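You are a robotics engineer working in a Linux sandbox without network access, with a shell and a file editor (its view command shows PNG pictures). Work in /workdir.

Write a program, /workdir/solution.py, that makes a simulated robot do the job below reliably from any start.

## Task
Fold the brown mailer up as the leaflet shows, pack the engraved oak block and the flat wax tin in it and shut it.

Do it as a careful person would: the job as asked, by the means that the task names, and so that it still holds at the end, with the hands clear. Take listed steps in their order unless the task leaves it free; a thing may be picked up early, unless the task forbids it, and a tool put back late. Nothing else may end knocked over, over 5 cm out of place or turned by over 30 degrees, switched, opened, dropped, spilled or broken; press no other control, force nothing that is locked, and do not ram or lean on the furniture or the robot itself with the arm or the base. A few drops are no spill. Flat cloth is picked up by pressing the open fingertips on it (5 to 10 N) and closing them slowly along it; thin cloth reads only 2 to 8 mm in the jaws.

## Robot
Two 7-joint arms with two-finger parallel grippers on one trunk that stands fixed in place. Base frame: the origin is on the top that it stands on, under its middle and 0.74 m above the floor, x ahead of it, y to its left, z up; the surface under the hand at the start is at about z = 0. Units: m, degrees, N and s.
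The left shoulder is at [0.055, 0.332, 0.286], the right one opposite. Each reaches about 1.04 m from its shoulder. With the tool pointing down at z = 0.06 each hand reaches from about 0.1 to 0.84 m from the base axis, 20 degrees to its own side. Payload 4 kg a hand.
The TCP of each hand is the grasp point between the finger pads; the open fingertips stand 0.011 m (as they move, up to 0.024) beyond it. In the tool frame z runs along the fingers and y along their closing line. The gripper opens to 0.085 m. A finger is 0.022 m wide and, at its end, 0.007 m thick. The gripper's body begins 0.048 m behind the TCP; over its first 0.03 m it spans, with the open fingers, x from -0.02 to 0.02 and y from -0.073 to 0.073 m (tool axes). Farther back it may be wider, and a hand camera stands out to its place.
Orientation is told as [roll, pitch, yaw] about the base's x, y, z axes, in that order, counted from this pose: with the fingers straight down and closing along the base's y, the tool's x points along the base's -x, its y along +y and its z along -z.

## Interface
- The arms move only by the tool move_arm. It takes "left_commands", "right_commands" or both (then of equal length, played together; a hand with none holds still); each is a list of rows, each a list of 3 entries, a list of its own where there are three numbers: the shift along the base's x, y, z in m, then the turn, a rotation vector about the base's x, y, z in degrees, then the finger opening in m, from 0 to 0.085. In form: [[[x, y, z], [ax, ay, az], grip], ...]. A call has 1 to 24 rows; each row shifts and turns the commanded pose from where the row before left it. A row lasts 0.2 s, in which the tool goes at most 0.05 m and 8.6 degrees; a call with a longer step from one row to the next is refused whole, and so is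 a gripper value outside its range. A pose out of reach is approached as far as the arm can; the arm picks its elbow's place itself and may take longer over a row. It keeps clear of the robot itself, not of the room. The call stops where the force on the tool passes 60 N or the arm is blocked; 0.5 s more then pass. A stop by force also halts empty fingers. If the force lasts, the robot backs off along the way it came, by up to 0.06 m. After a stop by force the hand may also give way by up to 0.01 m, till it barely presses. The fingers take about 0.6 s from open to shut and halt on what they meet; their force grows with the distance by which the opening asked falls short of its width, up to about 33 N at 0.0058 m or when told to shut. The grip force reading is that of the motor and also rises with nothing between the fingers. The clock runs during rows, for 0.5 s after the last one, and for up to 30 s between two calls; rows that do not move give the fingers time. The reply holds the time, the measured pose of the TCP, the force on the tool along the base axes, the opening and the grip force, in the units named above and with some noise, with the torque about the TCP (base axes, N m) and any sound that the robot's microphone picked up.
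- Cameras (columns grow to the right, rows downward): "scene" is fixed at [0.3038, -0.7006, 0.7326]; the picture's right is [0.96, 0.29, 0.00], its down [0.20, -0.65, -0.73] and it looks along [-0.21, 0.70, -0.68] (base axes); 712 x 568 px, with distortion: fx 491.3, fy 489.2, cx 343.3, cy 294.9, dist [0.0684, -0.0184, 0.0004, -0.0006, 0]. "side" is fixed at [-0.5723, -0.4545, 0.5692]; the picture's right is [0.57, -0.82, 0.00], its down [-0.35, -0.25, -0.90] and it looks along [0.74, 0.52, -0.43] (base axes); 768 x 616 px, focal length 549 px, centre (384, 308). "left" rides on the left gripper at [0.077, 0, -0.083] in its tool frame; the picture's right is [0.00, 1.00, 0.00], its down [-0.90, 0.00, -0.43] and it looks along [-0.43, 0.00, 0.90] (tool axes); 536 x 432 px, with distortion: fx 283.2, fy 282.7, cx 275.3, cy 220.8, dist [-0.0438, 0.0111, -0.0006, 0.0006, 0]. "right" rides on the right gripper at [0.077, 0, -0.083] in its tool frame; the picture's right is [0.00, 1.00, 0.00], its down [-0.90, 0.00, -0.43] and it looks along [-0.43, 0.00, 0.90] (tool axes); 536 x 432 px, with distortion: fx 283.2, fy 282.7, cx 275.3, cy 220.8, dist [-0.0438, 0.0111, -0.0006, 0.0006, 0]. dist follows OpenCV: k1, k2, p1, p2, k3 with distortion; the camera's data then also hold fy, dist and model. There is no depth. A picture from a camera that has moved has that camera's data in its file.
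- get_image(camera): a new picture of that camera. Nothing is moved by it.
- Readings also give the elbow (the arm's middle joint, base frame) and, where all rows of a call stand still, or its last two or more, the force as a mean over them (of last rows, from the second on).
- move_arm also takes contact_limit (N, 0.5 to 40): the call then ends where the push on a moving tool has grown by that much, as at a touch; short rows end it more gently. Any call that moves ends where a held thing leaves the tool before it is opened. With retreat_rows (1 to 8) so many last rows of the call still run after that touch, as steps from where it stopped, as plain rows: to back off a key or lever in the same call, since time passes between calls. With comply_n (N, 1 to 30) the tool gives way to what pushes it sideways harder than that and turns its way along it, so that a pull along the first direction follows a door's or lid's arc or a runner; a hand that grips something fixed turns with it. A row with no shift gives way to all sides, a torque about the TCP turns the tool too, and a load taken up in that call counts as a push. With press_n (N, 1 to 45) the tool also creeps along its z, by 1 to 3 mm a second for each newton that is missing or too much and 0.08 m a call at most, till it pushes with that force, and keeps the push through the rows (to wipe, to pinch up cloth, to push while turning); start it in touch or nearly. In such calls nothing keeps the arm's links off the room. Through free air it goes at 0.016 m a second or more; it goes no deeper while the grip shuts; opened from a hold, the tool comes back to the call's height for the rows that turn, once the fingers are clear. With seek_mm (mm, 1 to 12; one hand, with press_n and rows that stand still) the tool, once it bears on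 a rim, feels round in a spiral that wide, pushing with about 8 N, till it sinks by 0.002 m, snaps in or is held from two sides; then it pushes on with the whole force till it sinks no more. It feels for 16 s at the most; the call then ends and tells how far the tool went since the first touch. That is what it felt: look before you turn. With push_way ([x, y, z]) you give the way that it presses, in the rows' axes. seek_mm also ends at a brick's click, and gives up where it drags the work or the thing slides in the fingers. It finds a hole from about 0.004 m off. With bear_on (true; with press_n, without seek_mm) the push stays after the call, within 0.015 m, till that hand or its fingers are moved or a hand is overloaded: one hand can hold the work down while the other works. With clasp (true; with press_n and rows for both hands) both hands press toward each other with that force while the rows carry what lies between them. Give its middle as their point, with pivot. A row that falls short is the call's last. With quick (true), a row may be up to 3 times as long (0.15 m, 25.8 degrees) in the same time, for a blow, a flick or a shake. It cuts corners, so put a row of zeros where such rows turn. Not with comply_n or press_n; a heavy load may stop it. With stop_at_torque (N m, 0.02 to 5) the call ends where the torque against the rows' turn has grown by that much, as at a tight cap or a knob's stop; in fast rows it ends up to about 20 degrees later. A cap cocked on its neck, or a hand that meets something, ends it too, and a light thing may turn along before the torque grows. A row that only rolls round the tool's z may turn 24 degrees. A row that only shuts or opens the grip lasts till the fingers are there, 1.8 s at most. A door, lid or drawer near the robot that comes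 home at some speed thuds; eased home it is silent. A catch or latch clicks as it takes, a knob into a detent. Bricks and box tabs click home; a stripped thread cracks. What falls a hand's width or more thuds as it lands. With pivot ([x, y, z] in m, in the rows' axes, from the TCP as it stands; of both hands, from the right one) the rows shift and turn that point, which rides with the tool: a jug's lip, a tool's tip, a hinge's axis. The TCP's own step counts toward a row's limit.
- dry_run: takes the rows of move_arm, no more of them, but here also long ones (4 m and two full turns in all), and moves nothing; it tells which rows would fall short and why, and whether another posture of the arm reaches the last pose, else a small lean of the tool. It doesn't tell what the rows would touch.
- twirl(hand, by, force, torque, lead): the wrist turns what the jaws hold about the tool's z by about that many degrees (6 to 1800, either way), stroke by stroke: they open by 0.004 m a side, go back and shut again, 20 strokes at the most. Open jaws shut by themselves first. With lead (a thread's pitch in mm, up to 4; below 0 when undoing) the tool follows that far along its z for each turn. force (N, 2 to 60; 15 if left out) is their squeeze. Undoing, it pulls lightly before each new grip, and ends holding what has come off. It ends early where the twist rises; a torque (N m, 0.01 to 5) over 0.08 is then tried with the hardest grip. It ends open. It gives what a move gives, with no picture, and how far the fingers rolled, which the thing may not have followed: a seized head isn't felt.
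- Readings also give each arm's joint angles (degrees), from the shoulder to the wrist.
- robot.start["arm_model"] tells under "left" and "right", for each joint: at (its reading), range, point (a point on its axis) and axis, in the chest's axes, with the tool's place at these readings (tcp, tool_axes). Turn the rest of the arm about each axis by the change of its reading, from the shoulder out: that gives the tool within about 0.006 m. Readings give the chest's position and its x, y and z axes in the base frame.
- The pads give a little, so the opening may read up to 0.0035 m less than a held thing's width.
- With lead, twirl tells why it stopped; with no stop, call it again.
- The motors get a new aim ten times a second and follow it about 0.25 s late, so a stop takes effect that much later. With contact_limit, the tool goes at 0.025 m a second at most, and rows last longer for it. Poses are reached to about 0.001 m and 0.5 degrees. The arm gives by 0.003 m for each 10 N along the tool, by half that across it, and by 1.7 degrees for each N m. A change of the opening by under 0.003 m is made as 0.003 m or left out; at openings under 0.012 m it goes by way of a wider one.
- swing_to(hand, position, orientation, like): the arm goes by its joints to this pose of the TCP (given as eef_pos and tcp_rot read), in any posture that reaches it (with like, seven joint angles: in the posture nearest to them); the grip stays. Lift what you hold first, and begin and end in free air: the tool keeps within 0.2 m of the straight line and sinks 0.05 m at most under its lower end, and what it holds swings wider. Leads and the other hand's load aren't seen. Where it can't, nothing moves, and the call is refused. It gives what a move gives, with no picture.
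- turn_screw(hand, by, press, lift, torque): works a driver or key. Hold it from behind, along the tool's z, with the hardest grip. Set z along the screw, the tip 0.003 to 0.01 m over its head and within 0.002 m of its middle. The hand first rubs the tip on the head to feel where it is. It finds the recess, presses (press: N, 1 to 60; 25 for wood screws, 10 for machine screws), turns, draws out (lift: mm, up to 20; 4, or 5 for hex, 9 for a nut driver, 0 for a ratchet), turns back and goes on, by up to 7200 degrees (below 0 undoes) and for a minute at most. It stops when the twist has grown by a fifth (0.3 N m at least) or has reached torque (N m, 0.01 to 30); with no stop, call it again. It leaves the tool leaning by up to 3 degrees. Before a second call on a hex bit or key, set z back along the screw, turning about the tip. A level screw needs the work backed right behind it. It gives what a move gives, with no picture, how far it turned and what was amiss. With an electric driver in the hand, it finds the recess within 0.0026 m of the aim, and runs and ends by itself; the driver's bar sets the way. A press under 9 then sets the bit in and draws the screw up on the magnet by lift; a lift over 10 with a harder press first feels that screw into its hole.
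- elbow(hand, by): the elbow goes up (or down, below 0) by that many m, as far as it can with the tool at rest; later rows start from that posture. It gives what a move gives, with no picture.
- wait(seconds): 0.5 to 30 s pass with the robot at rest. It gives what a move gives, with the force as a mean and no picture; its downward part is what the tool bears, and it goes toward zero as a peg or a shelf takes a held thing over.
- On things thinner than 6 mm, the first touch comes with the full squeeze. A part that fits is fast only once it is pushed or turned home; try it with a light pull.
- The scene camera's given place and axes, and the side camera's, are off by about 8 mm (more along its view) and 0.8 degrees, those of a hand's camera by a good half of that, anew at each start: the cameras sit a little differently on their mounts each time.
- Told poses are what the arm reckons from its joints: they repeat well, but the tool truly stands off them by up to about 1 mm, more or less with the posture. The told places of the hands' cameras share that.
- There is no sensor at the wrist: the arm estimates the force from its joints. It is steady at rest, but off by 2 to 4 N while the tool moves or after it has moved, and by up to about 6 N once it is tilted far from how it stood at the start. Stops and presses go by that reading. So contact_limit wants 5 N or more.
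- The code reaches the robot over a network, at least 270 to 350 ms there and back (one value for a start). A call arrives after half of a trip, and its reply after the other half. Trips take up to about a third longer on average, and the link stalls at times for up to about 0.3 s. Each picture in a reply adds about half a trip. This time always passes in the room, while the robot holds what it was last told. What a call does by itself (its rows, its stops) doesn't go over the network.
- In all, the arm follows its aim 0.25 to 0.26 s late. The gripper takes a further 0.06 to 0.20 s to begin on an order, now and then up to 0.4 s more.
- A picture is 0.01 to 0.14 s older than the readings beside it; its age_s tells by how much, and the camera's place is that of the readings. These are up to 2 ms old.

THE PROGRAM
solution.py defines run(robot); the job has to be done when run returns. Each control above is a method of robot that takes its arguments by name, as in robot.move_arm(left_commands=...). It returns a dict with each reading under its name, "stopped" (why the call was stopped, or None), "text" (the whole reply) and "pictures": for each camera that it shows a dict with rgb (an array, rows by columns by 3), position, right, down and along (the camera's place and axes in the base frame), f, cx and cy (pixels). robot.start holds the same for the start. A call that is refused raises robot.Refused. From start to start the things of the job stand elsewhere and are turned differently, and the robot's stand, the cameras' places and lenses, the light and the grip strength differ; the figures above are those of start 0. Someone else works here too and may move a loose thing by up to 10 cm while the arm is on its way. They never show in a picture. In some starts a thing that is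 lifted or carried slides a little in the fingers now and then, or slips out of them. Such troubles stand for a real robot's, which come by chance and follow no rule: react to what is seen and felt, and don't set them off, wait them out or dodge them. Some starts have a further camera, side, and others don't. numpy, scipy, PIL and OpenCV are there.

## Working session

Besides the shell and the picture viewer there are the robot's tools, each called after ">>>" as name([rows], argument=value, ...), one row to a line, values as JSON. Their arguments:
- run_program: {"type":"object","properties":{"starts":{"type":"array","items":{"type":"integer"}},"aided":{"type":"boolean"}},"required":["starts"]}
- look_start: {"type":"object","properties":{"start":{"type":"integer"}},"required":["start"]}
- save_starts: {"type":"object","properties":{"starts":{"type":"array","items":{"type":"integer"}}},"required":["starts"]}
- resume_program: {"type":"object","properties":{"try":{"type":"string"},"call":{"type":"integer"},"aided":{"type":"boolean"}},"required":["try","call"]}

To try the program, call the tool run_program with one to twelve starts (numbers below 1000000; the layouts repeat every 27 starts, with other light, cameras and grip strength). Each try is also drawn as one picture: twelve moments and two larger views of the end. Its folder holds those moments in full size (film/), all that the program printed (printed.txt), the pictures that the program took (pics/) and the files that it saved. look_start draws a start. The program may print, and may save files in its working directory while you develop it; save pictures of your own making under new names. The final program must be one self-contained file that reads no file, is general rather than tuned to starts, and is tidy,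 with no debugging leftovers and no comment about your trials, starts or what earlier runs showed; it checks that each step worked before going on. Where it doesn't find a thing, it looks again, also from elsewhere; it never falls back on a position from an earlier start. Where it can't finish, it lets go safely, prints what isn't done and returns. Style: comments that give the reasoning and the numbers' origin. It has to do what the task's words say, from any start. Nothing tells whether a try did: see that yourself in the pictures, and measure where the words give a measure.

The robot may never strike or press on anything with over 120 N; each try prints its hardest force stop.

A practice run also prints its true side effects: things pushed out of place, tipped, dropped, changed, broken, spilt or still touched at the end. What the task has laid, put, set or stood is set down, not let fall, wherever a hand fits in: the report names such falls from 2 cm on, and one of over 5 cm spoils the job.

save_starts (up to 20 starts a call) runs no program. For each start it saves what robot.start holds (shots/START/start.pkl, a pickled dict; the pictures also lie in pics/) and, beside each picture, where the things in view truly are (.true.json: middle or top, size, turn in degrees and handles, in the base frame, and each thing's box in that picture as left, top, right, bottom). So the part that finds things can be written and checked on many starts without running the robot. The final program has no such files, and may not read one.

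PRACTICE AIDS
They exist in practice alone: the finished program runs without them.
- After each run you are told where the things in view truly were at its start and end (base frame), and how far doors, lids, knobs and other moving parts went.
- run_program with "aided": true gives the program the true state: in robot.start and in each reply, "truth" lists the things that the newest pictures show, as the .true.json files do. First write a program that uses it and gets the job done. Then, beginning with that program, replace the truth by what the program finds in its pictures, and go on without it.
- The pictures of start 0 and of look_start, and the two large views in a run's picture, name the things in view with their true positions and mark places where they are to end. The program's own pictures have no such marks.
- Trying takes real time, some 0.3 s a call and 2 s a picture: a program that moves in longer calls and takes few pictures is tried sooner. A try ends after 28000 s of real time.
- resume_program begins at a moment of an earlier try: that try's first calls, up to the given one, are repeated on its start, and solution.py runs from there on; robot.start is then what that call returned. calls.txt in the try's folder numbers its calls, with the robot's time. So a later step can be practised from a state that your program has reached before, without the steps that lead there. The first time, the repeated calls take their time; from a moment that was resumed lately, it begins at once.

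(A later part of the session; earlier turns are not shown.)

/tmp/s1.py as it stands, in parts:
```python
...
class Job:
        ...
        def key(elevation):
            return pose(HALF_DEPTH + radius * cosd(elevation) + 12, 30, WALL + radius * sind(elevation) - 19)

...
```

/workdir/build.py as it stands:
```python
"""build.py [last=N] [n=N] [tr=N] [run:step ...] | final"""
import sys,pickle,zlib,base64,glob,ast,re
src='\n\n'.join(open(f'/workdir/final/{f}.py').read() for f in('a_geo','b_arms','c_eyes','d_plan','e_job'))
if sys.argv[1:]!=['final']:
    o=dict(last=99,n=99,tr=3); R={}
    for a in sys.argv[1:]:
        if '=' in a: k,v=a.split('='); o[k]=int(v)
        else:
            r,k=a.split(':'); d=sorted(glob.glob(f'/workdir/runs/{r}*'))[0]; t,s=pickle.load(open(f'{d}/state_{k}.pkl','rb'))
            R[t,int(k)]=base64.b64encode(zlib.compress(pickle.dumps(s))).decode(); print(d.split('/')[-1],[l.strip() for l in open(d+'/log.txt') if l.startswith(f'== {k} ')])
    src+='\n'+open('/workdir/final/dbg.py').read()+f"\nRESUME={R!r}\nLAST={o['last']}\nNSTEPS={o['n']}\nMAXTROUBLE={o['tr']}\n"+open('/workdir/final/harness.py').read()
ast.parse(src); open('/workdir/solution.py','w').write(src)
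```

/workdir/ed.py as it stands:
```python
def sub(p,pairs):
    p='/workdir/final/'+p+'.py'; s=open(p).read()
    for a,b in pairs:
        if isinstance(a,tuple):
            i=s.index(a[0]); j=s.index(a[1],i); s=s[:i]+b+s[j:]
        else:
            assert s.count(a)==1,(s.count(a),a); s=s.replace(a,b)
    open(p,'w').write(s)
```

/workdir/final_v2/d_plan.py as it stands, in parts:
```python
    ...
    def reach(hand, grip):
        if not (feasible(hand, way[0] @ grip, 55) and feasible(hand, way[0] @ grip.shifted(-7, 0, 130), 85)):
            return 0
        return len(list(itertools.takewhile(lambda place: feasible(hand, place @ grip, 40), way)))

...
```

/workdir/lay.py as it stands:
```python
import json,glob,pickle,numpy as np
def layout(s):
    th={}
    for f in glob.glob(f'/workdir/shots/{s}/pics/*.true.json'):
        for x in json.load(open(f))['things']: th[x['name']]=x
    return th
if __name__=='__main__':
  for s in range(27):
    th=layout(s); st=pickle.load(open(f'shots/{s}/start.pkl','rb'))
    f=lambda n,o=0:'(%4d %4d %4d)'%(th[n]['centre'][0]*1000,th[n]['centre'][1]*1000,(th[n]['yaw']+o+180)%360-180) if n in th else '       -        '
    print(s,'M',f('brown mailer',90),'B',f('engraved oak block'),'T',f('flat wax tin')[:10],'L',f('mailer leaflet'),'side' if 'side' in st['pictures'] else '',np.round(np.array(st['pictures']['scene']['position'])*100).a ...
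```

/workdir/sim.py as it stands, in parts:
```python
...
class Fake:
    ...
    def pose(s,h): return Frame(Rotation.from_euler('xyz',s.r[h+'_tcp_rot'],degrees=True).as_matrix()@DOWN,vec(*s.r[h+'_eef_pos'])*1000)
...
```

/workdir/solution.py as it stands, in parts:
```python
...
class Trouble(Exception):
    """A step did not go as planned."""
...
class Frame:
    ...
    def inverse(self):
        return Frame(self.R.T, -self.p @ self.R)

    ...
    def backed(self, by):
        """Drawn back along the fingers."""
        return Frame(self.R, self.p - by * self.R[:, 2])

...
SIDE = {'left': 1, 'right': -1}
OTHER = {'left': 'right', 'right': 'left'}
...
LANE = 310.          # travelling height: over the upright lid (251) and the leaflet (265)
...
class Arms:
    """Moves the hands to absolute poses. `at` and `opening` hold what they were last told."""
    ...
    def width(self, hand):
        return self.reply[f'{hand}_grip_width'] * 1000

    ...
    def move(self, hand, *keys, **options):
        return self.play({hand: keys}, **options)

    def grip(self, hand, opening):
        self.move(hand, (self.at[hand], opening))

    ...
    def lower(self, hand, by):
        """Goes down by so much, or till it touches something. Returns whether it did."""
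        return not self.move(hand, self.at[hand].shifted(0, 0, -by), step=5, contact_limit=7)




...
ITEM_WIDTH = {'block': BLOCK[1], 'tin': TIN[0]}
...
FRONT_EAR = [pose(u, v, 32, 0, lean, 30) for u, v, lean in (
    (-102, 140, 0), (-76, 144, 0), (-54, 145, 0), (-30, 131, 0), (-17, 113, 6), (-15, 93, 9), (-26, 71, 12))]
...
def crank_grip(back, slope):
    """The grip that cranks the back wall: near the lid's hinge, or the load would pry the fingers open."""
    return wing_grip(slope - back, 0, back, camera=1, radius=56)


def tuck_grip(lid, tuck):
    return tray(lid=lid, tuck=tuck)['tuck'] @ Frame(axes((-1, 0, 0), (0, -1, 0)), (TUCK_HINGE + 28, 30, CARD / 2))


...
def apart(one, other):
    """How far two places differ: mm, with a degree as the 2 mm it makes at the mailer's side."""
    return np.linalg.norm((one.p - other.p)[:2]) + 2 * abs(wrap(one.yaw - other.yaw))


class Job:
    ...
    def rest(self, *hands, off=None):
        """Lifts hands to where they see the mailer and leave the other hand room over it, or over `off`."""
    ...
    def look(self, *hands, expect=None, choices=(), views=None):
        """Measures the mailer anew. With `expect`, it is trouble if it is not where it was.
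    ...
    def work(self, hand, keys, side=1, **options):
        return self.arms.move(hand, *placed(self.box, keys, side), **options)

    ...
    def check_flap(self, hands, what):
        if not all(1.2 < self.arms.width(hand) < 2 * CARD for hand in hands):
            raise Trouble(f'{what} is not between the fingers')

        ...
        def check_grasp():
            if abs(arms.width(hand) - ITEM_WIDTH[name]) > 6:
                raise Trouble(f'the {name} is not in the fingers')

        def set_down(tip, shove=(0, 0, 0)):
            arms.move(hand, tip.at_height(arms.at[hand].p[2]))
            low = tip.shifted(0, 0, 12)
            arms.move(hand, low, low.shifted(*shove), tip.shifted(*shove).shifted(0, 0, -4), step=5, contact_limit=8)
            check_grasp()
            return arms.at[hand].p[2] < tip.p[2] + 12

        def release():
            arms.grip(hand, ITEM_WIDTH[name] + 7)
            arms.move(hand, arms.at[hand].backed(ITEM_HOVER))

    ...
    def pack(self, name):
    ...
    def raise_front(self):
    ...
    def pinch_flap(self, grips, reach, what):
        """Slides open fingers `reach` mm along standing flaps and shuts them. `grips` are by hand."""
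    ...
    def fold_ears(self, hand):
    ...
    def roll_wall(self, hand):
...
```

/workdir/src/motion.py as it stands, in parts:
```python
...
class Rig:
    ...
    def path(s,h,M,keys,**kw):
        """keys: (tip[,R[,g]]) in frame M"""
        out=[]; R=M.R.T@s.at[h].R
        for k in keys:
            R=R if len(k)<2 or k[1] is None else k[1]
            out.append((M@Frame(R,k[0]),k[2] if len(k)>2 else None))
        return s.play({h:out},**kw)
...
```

View /tmp/a.png

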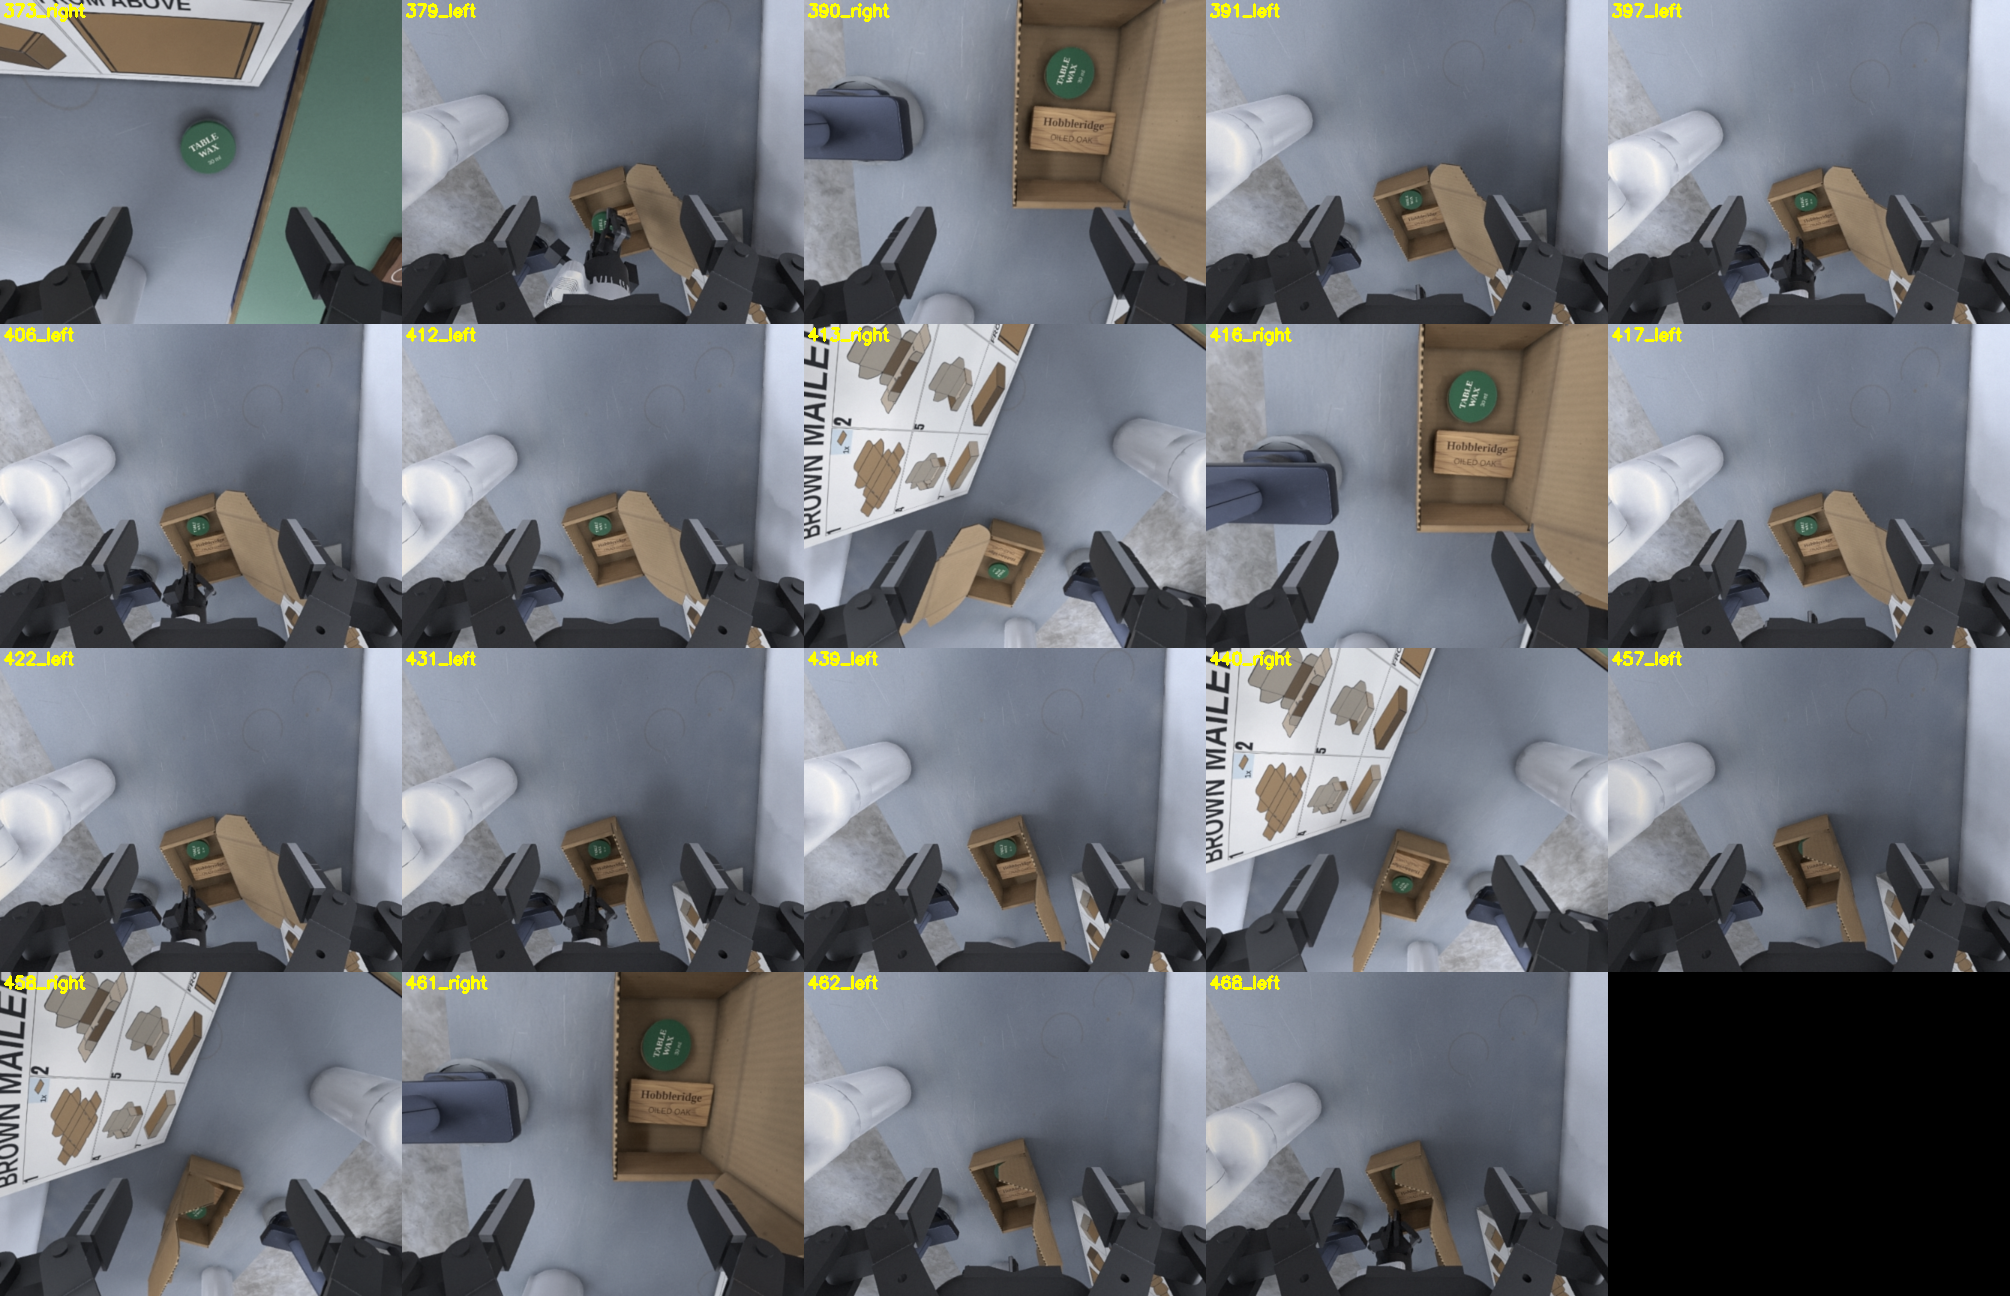

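```bash
cd /workdir; for d in $(grep -l "is not in the fingers" runs/*/printed.txt | xargs -n1 dirname); do echo "## $d: $(grep 'not in the fingers' $d/printed.txt | cut -c11-70 | tr '\n' '|')"; [ -f $d/log.txt ] && grep -B3 -A4 "left the tool" $d/log.txt | grep "item\|left the tool" | grep -B1 -A1 "left the tool" | cut -c1-150 | head -8; done 2>&1 | head -120
```

```text
## runs/069_start13: pack the tin: the tin is not in the fingers.|
## runs/074_start5: raise the front wall: the tin is not in the fingers.|
  item tin c38 (84.2,156.2,1.5) | true [ 84. 156.  10.] 90.0
   call 42 move_arm: stopped in row 3 (right hand): the held thing left the tool; the commanded pose is now the measured one []
  item tin c66 (91.6,180.1,1.9) | true [ 91. 180.  10.] 95.0
## runs/075_start1: raise the front wall: the tin is not in the fingers.|
## runs/076_start10: raise the front wall: the block is not in the fingers.|raise the front wall: the tin is not in the fingers.|
  item block c38 (175.9,-392.9,167.4) | true [ 177. -393.   10.] -13.0
   call 42 move_arm: stopped in row 16 (right hand): the held thing left the tool; the commanded pose is now the measured one []
  item block c66 (198.7,-479.0,136.4) | true [ 199. -478.   10.] -44.0
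  item tin c87 (150.7,205.0,1.2) | true [151. 205.  10.] -43.0
   call 91 move_arm: stopped in row 8 (right hand): the held thing left the tool; the commanded pose is now the measured one []
  item tin c117 (236.8,166.0,1.9) | true [240. 164.  10.] -41.0
## runs/076_start5: raise the front wall: the block is not in the fingers.|
## runs/077_start12: pack the tin: the tin is not in the fingers.|
   call 132 move_arm: stopped in row 3 (right hand): the held thing left the tool; the commanded pose is now the measured one []
  item tin c323 (271.2,-469.7,0.8) | true [ 270. -468.   10.] -31.0
   call 327 move_arm: stopped in row 12 (right hand): the held thing left the tool; the commanded pose is now the measured one []
  item tin c352 (262.2,-314.5,0.7) | true [ 261. -312.   10.] 5.0
  item tin c357 (263.9,-312.2,1.1) | true [ 261. -312.   10.] 5.0
   call 489 move_arm: stopped in row 9 (right hand): the held thing left the tool; the commanded pose is now the measured one []
## runs/086_start19: move the block and the tin out of the way: the tin is not in|
  item tin c38 (133.9,-216.6,-0.0) | true [ 140. -210.   10.] -27.0
   call 42 move_arm: stopped in row 18 (right hand): the held thing left the tool; the commanded pose is now the measured one []
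  item tin c67 (243.8,-355.5,2.7) | true [ 244. -355.   10.] -139.0
   call 263 move_arm: stopped in row 5 (right hand): the held thing left the tool; the commanded pose is now the measured one []
   call 266 move_arm: stopped in row 7 (right hand): the held thing left the tool; the commanded pose is now the measured one []
   call 308 move_arm: stopped in row 10 (left hand): the held thing left the tool; the commanded pose is now the measured one ['heard: click, click']
  item block c325 (243.5,513.1,90.2) | true [245. 514.  10.] 90.0
## runs/086_start24: move the block and the tin out of the way: the tin is not in|
   call 286 move_arm: stopped in row 6 (right hand): the held thing left the tool; the commanded pose is now the measured one []
   call 322 move_arm: stopped in row 5 (left hand): the held thing left the tool; the commanded pose is now the measured one []
   call 329 move_arm: stopped in row 7 (left hand): the held thing left the tool; the commanded pose is now the measured one ['heard: click, click']
  item block c346 (272.5,484.4,90.0) | true [271. 484.  10.] -90.0
## runs/086_start26: move the block and the tin out of the way: the tin is not in|
   call 317 move_arm: stopped in row 10 (right hand): the held thing left the tool; the commanded pose is now the measured one []
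   call 353 move_arm: stopped in row 5 (left hand): the held thing left the tool; the commanded pose is now the measured one []
   call 364 move_arm: stopped in row 10 (left hand): the held thing left the tool; the commanded pose is now the measured one ['heard: click, click']
  item block c381 (190.7,539.7,77.0) | true [192. 543.  10.] 77.0
   call 529 move_arm: stopped in row 9 (right hand): the held thing left the tool; the commanded pose is now the measured one []
## runs/092_start28: pack the block: the block is not in the fingers.|
   call 130 move_arm: stopped in row 3 (right hand): the held thing left the tool; the commanded pose is now the measured one []
   call 246 move_arm: stopped in row 4 (right hand): the held thing left the tool; the commanded pose is now the measured one []
   call 286 move_arm: stopped in row 4 (left hand): the held thing left the tool; the commanded pose is now the measured one []
  item block c307 (274.1,485.7,134.6) | true [273. 484.  10.] -45.0
   call 311 move_arm: stopped in row 21 (left hand): the held thing left the tool; the commanded pose is now the measured one []
  item block c335 (232.5,260.3,4.4) | true [231. 259.  10.] -175.0
## runs/092_start35: move the block and the tin out of the way: the block is not |
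  item block c22 (172.2,421.7,47.8) | true [173. 425.  10.] -132.0
   call 26 move_arm: stopped in row 6 (left hand): the held thing left the tool; the commanded pose is now the measured one []
  item block c50 (180.5,432.1,48.8) | true [181. 433.  10.] -132.0
   call 164 move_arm: stopped in row 3 (right hand): the held thing left the tool; the commanded pose is now the measured one []
   call 281 move_arm: stopped in row 4 (right hand): the held thing left the tool; the commanded pose is now the measured one []
   call 321 move_arm: stopped in row 4 (left hand): the held thing left the tool; the commanded pose is now the measured one []
  item block c342 (245.8,512.1,45.6) | true [247. 515.  10.] -135.0
   call 490 move_arm: stopped in row 9 (right hand): the held thing left the tool; the commanded pose is now the measured one []
## runs/092_start60: pack the block: the block is not in the fingers.|pack the tin: the tin is not in the fingers.|
   call 229 move_arm: stopped in row 4 (right hand): the held thing left the tool; the commanded pose is now the measured one []
   call 269 move_arm: stopped in row 4 (left hand): the held thing left the tool; the commanded pose is now the measured one []
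  item block c290 (275.5,563.1,93.5) | true [272. 565.  10.] -87.0
  item tin c352 (160.1,567.1,-0.1) | true [159. 568.  10.] -157.0
   call 356 move_arm: stopped in row 22 (left hand): the held thing left the tool; the commanded pose is now the measured one []
  item tin c380 (236.2,245.8,-1.5) | true [234. 247.  10.] 110.0
## runs/092_start64: move the block and the tin out of the way: the tin is not in|
   call 303 move_arm: stopped in row 4 (left hand): the held thing left the tool; the commanded pose is now the measured one []
  item block c324 (189.4,-551.4,134.5) | true [ 188. -551.   10.] -45.0
   call 472 move_arm: stopped in row 9 (right hand): the held thing left the tool; the commanded pose is now the measured one []
## runs/093_start113: move the block and the tin out of the way: the tin is not in|
## runs/093_start116: move the block and the tin out of the way: the block is not |
## runs/093_start121: move the block and the tin out of the way: the block is not |pack the tin: the tin is not in the fingers.|
```

```bash
cd /workdir; sed -n 1,400p runs/093_start121/calls.txt | grep -n -v "move_arm$\|swing_to$\|get_image$\|wait$" | head; cat final/dbg.py | head -30; sed -n 1,60p sim.py
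```

```text
np.set_printoptions(suppress=True,precision=1,linewidth=200)
SHORT={'front wall':'front','back wall':'back','lid':'lid','tuck flap':'tuck'}
for a in SIDE:
    for k,v in(('front ear','front ear'),('back ear','back ear'),('outer wall','outer'),('wall top','top'),('inner wall','inner'),('lid wing','wing')): SHORT[a+' '+k]=a+' '+v
class Truth:
    def __init__(s,robot): s.robot=robot; s.ang={}; s.things={}; s.M=None
    def take(s,lst):
        th={x['name']:x for x in lst}; s.things.update(th); s.new={}
        for k,x in th.items():
            if 'now' in x and k[13:] in SHORT: s.new[SHORT[k[13:]]]=x['now']
        s.ang.update(s.new); m=th.get('brown mailer')
        if m:
            yaw=m['yaw']+90; c=vec(*m['centre'])*1000
            A=[(0,0)];B=[c[:2]]
            for k,x in th.items():
                if 'pivot' in x and k[13:] in('left outer wall','right outer wall','back wall','front wall'):
                    A.append(PANELS[SHORT[k[13:]]][1]); B.append(vec(*x['pivot'][:2])*1000)
            A=np.array(A,float);B=np.array(B)
            s.M=flat(*(B-A@turn([0,0,yaw])[:2,:2].T).mean(0),yaw)
        return s.M
    def __call__(s,cam='scene'): return s.take(s.robot.get_image(camera=cam)['truth'])
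def fm(M): return f'({M.p[0]:.1f},{M.p[1]:.1f},{M.yaw:.1f})'
def st(arms,M,h,tag=''):
    r=arms.reply; T=arms.measured(h)
    print(tag,h[0],r['t'],M.inverse()(T.p),'F',M.R.T@vec(*r[h+'_force']),'g',round(arms.width(h),1),'q',[round(x) for x in r[h+'_joint angles']],r['stopped'] or '')
"""offline: kinematic fake with perfect perception"""
import sys,time,pickle; sys.path.insert(0,'/workdir')
from lay import layout
for f in('a_geo','b_arms','c_eyes','d_plan','e_job','dbg'): exec(open(f'/workdir/final/{f}.py').read())
class Fake:
    class Refused(Exception): pass
    def __init__(s,n):
        s.start=dict(pickle.load(open(f'/workdir/shots/{n}/start.pkl','rb'))); s.start['text']=''; s.r=dict(s.start); s.job=None; s.bad={}; s.t=0; s.leaf=None; s.step=''
    def pose(s,h): return Frame(Rotation.from_euler('xyz',s.r[h+'_tcp_rot'],degrees=True).as_matrix()@DOWN,vec(*s.r[h+'_eef_pos'])*1000)
    def put(s,h,T):
        s.r[h+'_tcp_rot']=Rotation.from_matrix(T.R@DOWN).as_euler('xyz',degrees=True); s.r[h+'_eef_pos']=T.p/1000
        tip=T.backed(-TIP); s.r[h+'_elbow']=arm_balls(h,tip)[-1,:3]/1000
        g=s.g.get(h,85); B=arm_balls(h,tip,g); o=OTHER[h]; span=np.linalg.norm(from_shoulder(h,tip))
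        m={'near':span-250,'far':715-span,'trunk':gap(B,TRUNK),'other':gap(B,arm_balls(o,s.pose(o).backed(-TIP),s.g.get(o,85)))-5,'wall':505-(B[:,0]+B[:,3]).max()}
        for i,x in enumerate(vec(175,126,175,175,175,117,175)-abs(posture(h,tip))): m['j%d'%(i+1)]=x
        if s.leaf:
            q=s.leaf.inverse()(B[:,:3]); k=(abs(q[:,0])<210+B[:,3]*.7)&(q[:,2]<265+B[:,3])
            if k.any(): m['leaf']=((-96+.5*q[k,2]-q[k,1])*.894-B[k,3]).min()
        for k,x in m.items():
            key=(s.step,h[0],k)
            if x<0 and x<s.bad.get(key,(0,))[0]: s.bad[key]=(round(x),np.round(tip.p))
    g={}
    def done(s,txt=''): s.r['stopped']=txt or None; s.r['text']=''; return dict(s.r)
    def move_arm(s,contact_limit=None,**kw):
        n=len(next(iter(kw.values()))); s.t+=.2*n+.9
        for i in range(n):
            for k,rows in kw.items():
                h=k[:-9]; d,rv,g=rows[i]; assert np.linalg.norm(d)<=.05 and np.linalg.norm(rv)<=8.6,(d,rv)
                T=s.pose(h); s.g={**s.g,h:g*1000}; T=Frame(turn(rv)@T.R,T.p+vec(*d)*1000); s.put(h,T)
                s.r[h+'_grip_width']=g or (s.w/1000)
                if contact_limit in(7,) and T.backed(-TIP).p[2]<2: return s.done(f'stopped in row {i+1}')
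        return s.done()
    w=3
    def swing_to(s,hand,position,orientation,like):
        s.t+=2.6; s.put(hand,Frame(Rotation.from_euler('xyz',orientation,degrees=True).as_matrix()@DOWN,vec(*position)*1000)); return s.done()
    def wait(s,seconds): s.t+=seconds+.4; s.done(); s.r['text']='heard: click'; return dict(s.r)
def sim(n,verbose=False,jit=0):
    th=layout(n); M=Truth(None).take(list(th.values())); rb=Fake(n); job=Job(rb); rng=np.random.default_rng(jit)
    at=lambda x:flat(x['centre'][0]*1000,x['centre'][1]*1000,x['yaw'])
    if jit: M=flat(*(M.p[:2]+rng.uniform(-40,40,2)),M.yaw+rng.uniform(-10,10))
    if 'mailer leaflet' in th: rb.leaf=at(th['mailer leaflet'])
    log=[]; truth={'block':at(th['engraved oak block']),'tin':at(th['flat wax tin'])}
    def find():
        job.box=M; job.items=dict(truth)
        X,Y=np.meshgrid(*(PLAN_CORNER[i]+CELL*np.arange(PLAN_SIZE[i]) for i in(0,1)),indexing='ij')
        if abs(M.yaw)<90:
            job.table=(X>-60)&(X<480)&((Y<400)&(Y>-780) if M.p[1]<0 else (Y<720)&(Y>-440))
            if rb.leaf: q=rb.leaf.inverse()(np.stack([X,Y,X*0],-1)); job.table&=~((abs(q[...,0])<210)&(q[...,1]>-96))
            else: job.table&=~((X>330)&(Y<-30))
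        else: job.table=(X>-50)&(X<300+(Y+430)*.07)&((Y<500)&(Y>-700) if M.p[1]<0 else (Y<780)&(Y>-430))
        job.table&=(np.hypot(X,Y)>60)&(np.hypot(X-60,abs(Y)-330)>60); job.rest()
    job.find_things=find; job.eyes.view=lambda h:None; job.eyes.follow_mailer=lambda v,p,a,l:(p,a)
    job.eyes.find_item=lambda name,v,m:job.items[name] or truth[name]
    def choose(v,ch,b=None):
        for o in ch:
            if len(o)==23: job.angles.update(lid=54)
            if 'back' in o[0] and 'tuck' in o[0]: job.angles['tuck']=0
            elif len(o)>100 and 'tuck' in o[0]: job.angles.update({'lid':44 if rb.step.startswith('lower') and job.box.p[0]<216 else 90 if rb.step.startswith('tuck') else 0,'tuck':90 if rb.step.startswith('tuck') else 50})
    job.choose=choose; job.feel_edge=lambda *a:None
    tr=job.transfer
```

```bash
cd /workdir; cat > /tmp/p50.py <<'E'
import sys; sys.path.insert(0,'/workdir')
from ed import sub
sub('e_job',[
(("        check_grasp()\n        arms.move(hand, *keys)\n","        release()\n        self.rest()\n"),
'''        check_grasp()
        try:
            arms.move(hand, *keys)
            check_grasp()
            if into:
                self.look(OTHER[hand])
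                end = self.box @ into.inverse() @ end
            # The block is shoved up to the back wall, 10 mm off, or the tuck would come down on it.
            shove = self.box.R[:, 0] * (12 if into and name == 'block' else 0)
            if (into and apart(self.box, into) > 30) or not set_down(end, shove):
                raise Trouble(f'the {name} did not go into its place')
        except Trouble:   # if it is still held, it is taken back the way it came
            check_grasp()
            reached = np.argmin([np.linalg.norm((key.p - arms.at[hand].p)[:2]) for key in keys])
            arms.move(hand, *keys[reached::-1])
            set_down(grasp)
            release()
            self.items[name] = seen
            raise
'''),
(("        self.holder = None\n        for hand in SIDE:\n            if self.arms.at[hand].p[2] < LANE - 40:","        for hand in (*SIDE, *SIDE):"),
'''        arms, self.holder = self.arms, None
        for hand in SIDE:
            if arms.at[hand].p[2] < LANE - 40:
                with contextlib.suppress(Trouble):
                    if arms.width(hand) > 20 and arms.opening[hand] < 1:   # an item, which is set down first
                        arms.lower(hand, arms.at[hand].p[2])
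                        arms.grip(hand, arms.width(hand) + 10)
                    elif 1.2 < arms.width(hand) < 20:
                        arms.grip(hand, 35)
                    arms.move(hand, arms.at[hand].backed(90), step=20, contact_limit=25)
'''),
])
E
python3 /tmp/p50.py; sed -i "s|^src='\\\\n\\\\n'.join(open(f'/workdir/final/{f}.py').read() for f in|src='\\\\n\\\\n'.join(open(f'/workdir/final/{f}.py').read().strip('\\\\n')+'\\\\n' for f in|" build.py; sed -n 3p build.py; python3 build.py final; awk 'length>120 {print FILENAME":"FNR": "$0}' final/[a-e]_*.py; grep -n "^$" solution.py | awk -F: 'NR>2 && $1==p+1 && p==q+1 {print "3 blank at",$1} {q=p;p=$1}'
```

```text
src='\n\n'.join(open(f'/workdir/final/{f}.py').read().strip('\n')+'\n' for f in('a_geo','b_arms','c_eyes','d_plan','e_job'))
final/c_eyes.py:179:     inside, around = (cv2.copyMakeBorder(np.float32(plan), *[half] * 4, cv2.BORDER_CONSTANT) for plan in (inside, around))
final/e_job.py:457:             self.work('left', [crank_grip(angle, slope) for angle in (*np.linspace(back, 60, 7)[1:], 48, 38, 30)], step=10)
final/e_job.py:527:         self.work(hand, FRONT_EAR[-2:3:-1] + [pose(-15, 135, 32, 0, 0, 30), pose(-10, 140, 100, 0, 0, 30)], side, step=20)
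final/e_job.py:649:         self.pinch_flap({'left': self.box @ tuck_grip(self.angles['lid'], min(20, self.angles['tuck']))}, 75, 'the tuck')
final/e_job.py:651:         self.work('left', [tuck_grip(*key) for key in ((-20, 20), (-40, 40), (-58, 58), (-62, 75), (-62, 92), (-62, 108))],
```

```bash
cd /workdir; python3 - <<'E'
# names that are defined but never used again
import ast,re,collections
s=open('solution.py').read(); t=ast.parse(s)
names=set()
for n in ast.walk(t):
    if isinstance(n,(ast.FunctionDef,ast.ClassDef)): names.add(n.name)
    if isinstance(n,ast.Name) and isinstance(n.ctx,ast.Store): names.add(n.id)
    if isinstance(n,ast.Attribute) and isinstance(n.ctx,ast.Store): names.add(n.attr)
    if isinstance(n,ast.arg): names.add(n.arg)
use=collections.Counter()
for n in ast.walk(t):
    if isinstance(n,ast.Name) and isinstance(n.ctx,ast.Load): use[n.id]+=1
    if isinstance(n,ast.Attribute) and isinstance(n.ctx,ast.Load): use[n.attr]+=1
print([n for n in names if not use[n]])
for f in ast.walk(t):
    if isinstance(f,ast.FunctionDef):
        st={n.id for n in ast.walk(f) if isinstance(n,ast.Name) and isinstance(n.ctx,ast.Store)}|{a.arg for a in f.args.args}
        ld={n.id for n in ast.walk(f) if isinstance(n,ast.Name) and isinstance(n.ctx,ast.Load)}
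        if st-ld-{'_','self'}: print(f.name,st-ld)
E
```

```text
['__matmul__', '__init__', '_', '__call__', 'run']
```

```bash
cd /workdir; cat > /tmp/p51.py <<'E'
import sys; sys.path.insert(0,'/workdir')
from ed import sub
sub('a_geo',[
("CARD = 3.0\n","# The sizes of the things, measured in pictures of them.\nCARD = 3.0           # thickness\n"),
("BLOCK = (100., 52., 19.)\nTIN = (55., 55., 20.)\n","BLOCK = (100., 52., 19.)   # length, width, height\nTIN = (55., 55., 20.)\n"),
('''    """The blank as measured in pictures of it.

    For each panel: its parent, a point on its crease, the way it runs from there, its outline."""''',
'''    """For each panel of the blank: its parent, a point on its crease, the way it runs from there, its outline."""'''),
])
sub('b_arms',[
("TIP = 24.            # the shut fingertips stand this far beyond the TCP\nWRIST = 334.         # and this far from the wrist's centre (arm_model)\n",
 "# The robot's measures are from its description and its arm_model.\nTIP = 24.            # the shut fingertips stand this far beyond the TCP\nWRIST = 334.         # and this far from the wrist's centre\n"),
('''        """Cuts each hand's way through its keys into as many rows as the slowest hand needs."""''',
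'''        """Cuts each hand's way through its keys into as many rows as the slowest hand needs.

        A row may turn by 8.6 degrees, and a call may have 24 rows."""'''),
('''        """Up, over and down to a pose in free air. Up there the hand hangs straight, within reach."""''',
'''        """Up, over and down to a pose in free air.

        Up there the hand hangs straight, and so reaches 590 mm out from the shoulder. It is turned a
        little where the wrist's last joint would otherwise pass its stop."""'''),
('''        """Goes down by so much, or till it touches something. Returns whether it did."""''',
'''        """Goes down by so much, or till it touches something. Returns whether it did.

        7 N is clear of the 2 to 4 N by which the force reading is off in a move."""'''),
])
sub('c_eyes',[
("    inside, around = (cv2.copyMakeBorder(np.float32(plan), *[half] * 4, cv2.BORDER_CONSTANT) for plan in (inside, around))\n",
 "    inside, around = (np.pad(np.float32(plan), half) for plan in (inside, around))\n"),
('''        If that does not match the pictures, it has been moved: shifts up to 120 mm are tried."""''',
'''        A good match misses the outline by a pixel or two. With a worse one the mailer may have been
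        moved, by the 100 mm that someone else may move it and a little more."""'''),
])
sub('d_plan',[
("LOOKOUTS = (pose(270, 520, 400, 0, 0, 0)","# From these the two hands' cameras see all of the table that the arms reach.\nLOOKOUTS = (pose(270, 520, 400, 0, 0, 0)"),
('''    Both work on one line across the crease; off it, the push would turn the blank."""''',
'''    Both work on one line across the crease; off it, the push would turn the blank. The best plan
    has the hands most upright, nearest to the middle and farthest from each other."""'''),
('''    The hand turns `pace` times as fast as it goes. A standing box is entered over a side wall."""''',
'''    The hand turns `pace` times as fast as it goes. A standing box is entered over a side wall, which
    is 70 high; elsewhere the item only has to clear the other one, which is 20 high."""'''),
])
sub('e_job',[
("            self.work('left', [crank_grip(angle, slope) for angle in (*np.linspace(back, 60, 7)[1:], 48, 38, 30)], step=10)\n",
 "            up_and_back = (*np.linspace(back, 60, 7)[1:], 48, 38, 30)\n            self.work('left', [crank_grip(angle, slope) for angle in up_and_back], step=10)\n"),
("        self.work(hand, FRONT_EAR[-2:3:-1] + [pose(-15, 135, 32, 0, 0, 30), pose(-10, 140, 100, 0, 0, 30)], side, step=20)\n",
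 "        away = FRONT_EAR[-2:3:-1] + [pose(-15, 135, 32, 0, 0, 30), pose(-10, 140, 100, 0, 0, 30)]\n        self.work(hand, away, side, step=20)\n"),
("        self.pinch_flap({'left': self.box @ tuck_grip(self.angles['lid'], min(20, self.angles['tuck']))}, 75, 'the tuck')\n",
 "        grip = tuck_grip(self.angles['lid'], min(20, self.angles['tuck']))\n        self.pinch_flap({'left': self.box @ grip}, 75, 'the tuck')\n"),
("""        self.work('left', [tuck_grip(*key) for key in ((-20, 20), (-40, 40), (-58, 58), (-62, 75), (-62, 92), (-62, 108))],
                  step=15)
""","""        folds = ((-20, 20), (-40, 40), (-58, 58), (-62, 75), (-62, 92), (-62, 108))
        self.work('left', [tuck_grip(*fold) for fold in folds], step=15)
"""),
("    def check_flap(self, hands, what):\n","    def check_flap(self, hands, what):\n        \"\"\"The pads give, so one layer of card reads a little less than its 3 mm; empty fingers read 0.\"\"\"\n"),
('''        """Takes the mailer to a stand by its front wall, with a new pinch where the wrist runs out."""''',
'''        """Takes the mailer to a stand by its front wall, with a new pinch where the wrist runs out.

        The stands leave about 16 mm of reach to spare."""'''),
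("        def check_grasp():\n            if abs(arms.width(hand) - ITEM_WIDTH[name]) > 6:\n",
 "        def check_grasp():\n            if abs(arms.width(hand) - ITEM_WIDTH[name]) > 6:   # the pads give by up to 3.5\n"),
("    def raise_front(self):\n","    def raise_front(self):\n        \"\"\"Pushed to 133 degrees, the wall springs back to about 76.\"\"\"\n"),
("    def fold_ears(self, hand):\n","    def fold_ears(self, hand):\n        \"\"\"Each ear is held at 145 degrees, so that it springs back to nearly square.\"\"\"\n"),
("    def roll_wall(self, hand):\n","    def roll_wall(self, hand):\n        \"\"\"Rolls the side panel over the ears, from whatever stage it is at. Its tabs click into the base.\"\"\"\n"),
("    def pack(self, name):\n","    def pack(self, name):\n        \"\"\"The item counts as packed if it was still in the fingers when they felt the box's floor.\"\"\"\n"),
])
E
python3 /tmp/p51.py; python3 build.py final; awk 'length>120' solution.py; sed -n 60,120p sim.py; timeout 500 python3 sim.py 0 5 2>&1 | tail -12
```

```text
    tr=job.transfer
    def transfer(name,goals,leans,into):
        rb.w=ITEM_WIDTH[name]; t=time.time(); r=tr(name,goals,leans,into); rb.w=3; log.append(f"{name}>{'box' if into and r else r and np.round(r.p[:2])}"); return r
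    job.transfer=transfer
    for nm in('draw_blank','pinch'):
        def w(*a,f=getattr(job,nm),nm=nm):
            if nm!='pinch' or job.holder!=a[0]: log.append('cage' if not a else f'p{a[0][0]}{a[1].p[1]:.0f}')
            return f(*a)
        setattr(job,nm,w)
    t=time.time()
    for what,step in job.steps():
        rb.step=what[:22]
        try: step()
        except Trouble as e: log.append(f'!!{what}: {e}'); break
    print(n,fm(M),' '.join(log),round(rb.t),f'cpu{time.time()-t:.0f}',flush=True)
    return rb.bad
if __name__=='__main__':
    from multiprocessing import Pool
    S=list(map(int,sys.argv[1:])) or range(27); allb={}
    with Pool(2) as p:
        for n,b in zip(S,p.map(sim,S)):
            for k,v in b.items(): allb.setdefault(k,[]).append((v[0],n,v[1]))
    for k,v in allb.items(): v.sort(key=lambda x:x[0]); print(k,v[0],len(v))
0 (201.3,154.9,-9.0) tin>[272. 484.] cage pr25 pr-45 pl45 pr-45 block>box tin>box pr-55 pr-55 865 cpu3
5 (173.4,-80.4,178.0) block>[ 216. -552.] tin>[ 104. -580.] pr25 pr-45 pl45 pr-45 block>box tin>box pr-55 pr-55 866 cpu4
('crease the back wall', 'l', 'wall') (0, 0, array([259., 214.,  36.])) 2
('fold in the left ears', 'r', 'trunk') (-10, 0, array([124.,  23.,   5.])) 2
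('crease the tuck', 'l', 'other') (-7, 0, array([359.,  85., 144.])) 2
```

```bash
cd /workdir; ls -d runs/092*; python3 build.py n=2 tr=6 092_start29:9; cat >> solution.py <<'E'

_look=Job.look; _n=[0]
def _l(self,*a,**k):
    if any(self.arms.opening[h]<1 and self.arms.width(h)>40 for h in SIDE):
        _n[0]+=1
        if _n[0]==1: raise Trouble('INJECTED in look')
    return _look(self,*a,**k)
Job.look=_l
_move=Arms.move; _m=[0]
def _mv(self,hand,*keys,**k):
    if len(keys)>15 and 53<self.width(hand)<60 and self.opening[hand]<1 and _n[0]>=2 and _m[0]<2:
        _m[0]+=1
        if _m[0]==1: _move(self,hand,*keys[:5],**k)
        raise Trouble('INJECTED in move')
    if _m[0]==1 and len(keys)>1: _m[0]=2; raise Trouble('INJECTED on the way back')
    return _move(self,hand,*keys,**k)
Arms.move=_mv
E
```

```text
runs/092_start28
runs/092_start29
runs/092_start31
runs/092_start32
runs/092_start35
runs/092_start47
runs/092_start49
runs/092_start53
runs/092_start60
runs/092_start64
runs/092_start66
runs/092_start75
092_start29 ['== 9 pack the block call 280 t 770.4']
```

>>> resume_program(try="092_start29", call=280, aided=true)

```text
start 29: the program ran to its end; ended at 1066 s after 98 calls; force stops 0; side effects: none; picture: runs/094_start29/film.png
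truly, at the start (base frame, m): brown mailer middle [0.188, 0.133, 0.002], turned -83.0 degrees; engraved oak block middle [0.115, 0.637, 0.01], turned -56.0 degrees; brown mailer inside top [0.192, 0.134, 0.003], turned -83.0 degrees; flat wax tin middle [0.15, -0.185, 0.01], turned -171.0 degrees; brown mailer right lid wing middle [0.39, 0.04, 0.002], turned to 0.0 degrees (shut 90.0, open 0.0); brown mailer right back ear middle [0.296, 0.018, 0.002], turned to 0.0 degrees (shut 90.0, open 0.0); brown mailer lid middle [0.375, 0.156, 0.002], turned to -0.0 degrees (shut 90.0, open 0.0); brown mailer back wall middle [0.282, 0.145, 0.002], turned to -0.0 degrees (shut 90.0, open 0.0); brown mailer tuck flap middle [0.464, 0.167, 0.002], turned to -0.0 degrees (shut 90.0, open 0.0); brown mailer right outer wall middle [0.204, -0.003, 0.002], turned to 0.0 degrees (shut 90.0, open 0.0); brown mailer right wall top middle [0.209, -0.039, 0.002], turned to 0.0 degrees (shut 90.0, open 0.0); mailer leaflet middle [0.432, -0.22, 0.133], turned -98.0 degrees; brown mailer right inner wall middle [0.213, -0.075, 0.002], turned to 0.0 degrees (shut 90.0, open 0.0); brown mailer left lid wing middle [0.361, 0.273, 0.002], turned to 0.0 degrees (shut 90.0, open 0.0); brown mailer left back ear middle [0.265, 0.271, 0.002], turned to 0.0 degrees (shut 90.0, open 0.0); brown mailer right front ear middle [0.11, -0.005, 0.002], turned to -0.0 degrees (shut 90.0, open 0.0)
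truly, at the end (base frame, m): brown mailer middle [0.222, 0.021, 0.002], turned -90.0 degrees; engraved oak block middle [0.232, -0.005, 0.013], turned -179.0 degrees; brown mailer inside top [0.226, 0.021, 0.003], turned -90.0 degrees; flat wax tin middle [0.22, 0.06, 0.013], turned -76.0 degrees; brown mailer left lid wing middle [0.324, 0.138, 0.114], turned to 0.0 degrees (shut 90.0, open 0.0); brown mailer right lid wing middle [0.325, -0.096, 0.114], turned to -0.0 degrees (shut 90.0, open 0.0); mailer leaflet middle [0.432, -0.22, 0.133], turned -98.0 degrees; brown mailer tuck flap middle [0.377, 0.022, 0.185], turned to 14.3 degrees (shut 90.0, open 0.0); brown mailer left wall top middle [0.222, 0.121, 0.069], turned to 90.8 degrees (shut 90.0, open 0.0); brown mailer lid middle [0.324, 0.021, 0.114], turned to -40.4 degrees (shut 90.0, open 0.0); brown mailer right wall top middle [0.222, -0.079, 0.069], turned to 90.1 degrees (shut 90.0, open 0.0); brown mailer left back ear middle [0.256, 0.121, 0.034], turned to 89.5 degrees (shut 90.0, open 0.0); brown mailer left outer wall middle [0.222, 0.125, 0.035], turned to 89.6 degrees (shut 90.0, open 0.0); brown mailer left inner wall middle [0.222, 0.117, 0.035], turned to 88.5 degrees (shut 90.0, open 0.0); brown mailer left front ear middle [0.188, 0.121, 0.034], turned to 89.5 degrees (shut 90.0, open 0.0); brown mailer right back ear middle [0.257, -0.079, 0.034], turned to 89.5 degrees (shut 90.0, open 0.0)
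truly, parts that move: brown mailer right lid wing turns from 90 (shut) to 0 (open) degrees: 0 at the start, 0 to 0 on the way, -0 at the end; brown mailer right back ear turns from 90 (shut) to 0 (open) degrees: 0 at the start, -77.3 to 144.2 on the way, 89.5 at the end; brown mailer lid turns from 90 (shut) to 0 (open) degrees: -0 at the start, -87.3 to 104.5 on the way, -40.4 at the end; brown mailer back wall turns from 90 (shut) to 0 (open) degrees: -0 at the start, -0.8 to 162 on the way, 89.3 at the end; brown mailer tuck flap turns from 90 (shut) to 0 (open) degrees: -0 at the start, -0 to 23.3 on the way, 14.3 at the end; brown mailer right outer wall turns from 90 (shut) to 0 (open) degrees: 0 at the start, -0.4 to 90.4 on the way, 89.6 at the end; brown mailer right wall top turns from 90 (shut) to 0 (open) degrees: 0 at the start, 0 to 93.6 on the way, 90.1 at the end; brown mailer right inner wall turns from 90 (shut) to 0 (open) degrees: 0 at the start, 0 to 108.9 on the way, 89.3 at the end
Trying to pack the block: INJECTED in look.
Trying to pack the tin: INJECTED on the way back.
```

```bash
cd /workdir; cp -r final final_v10; python3 build.py tr=8
```

```text
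(no output)
```

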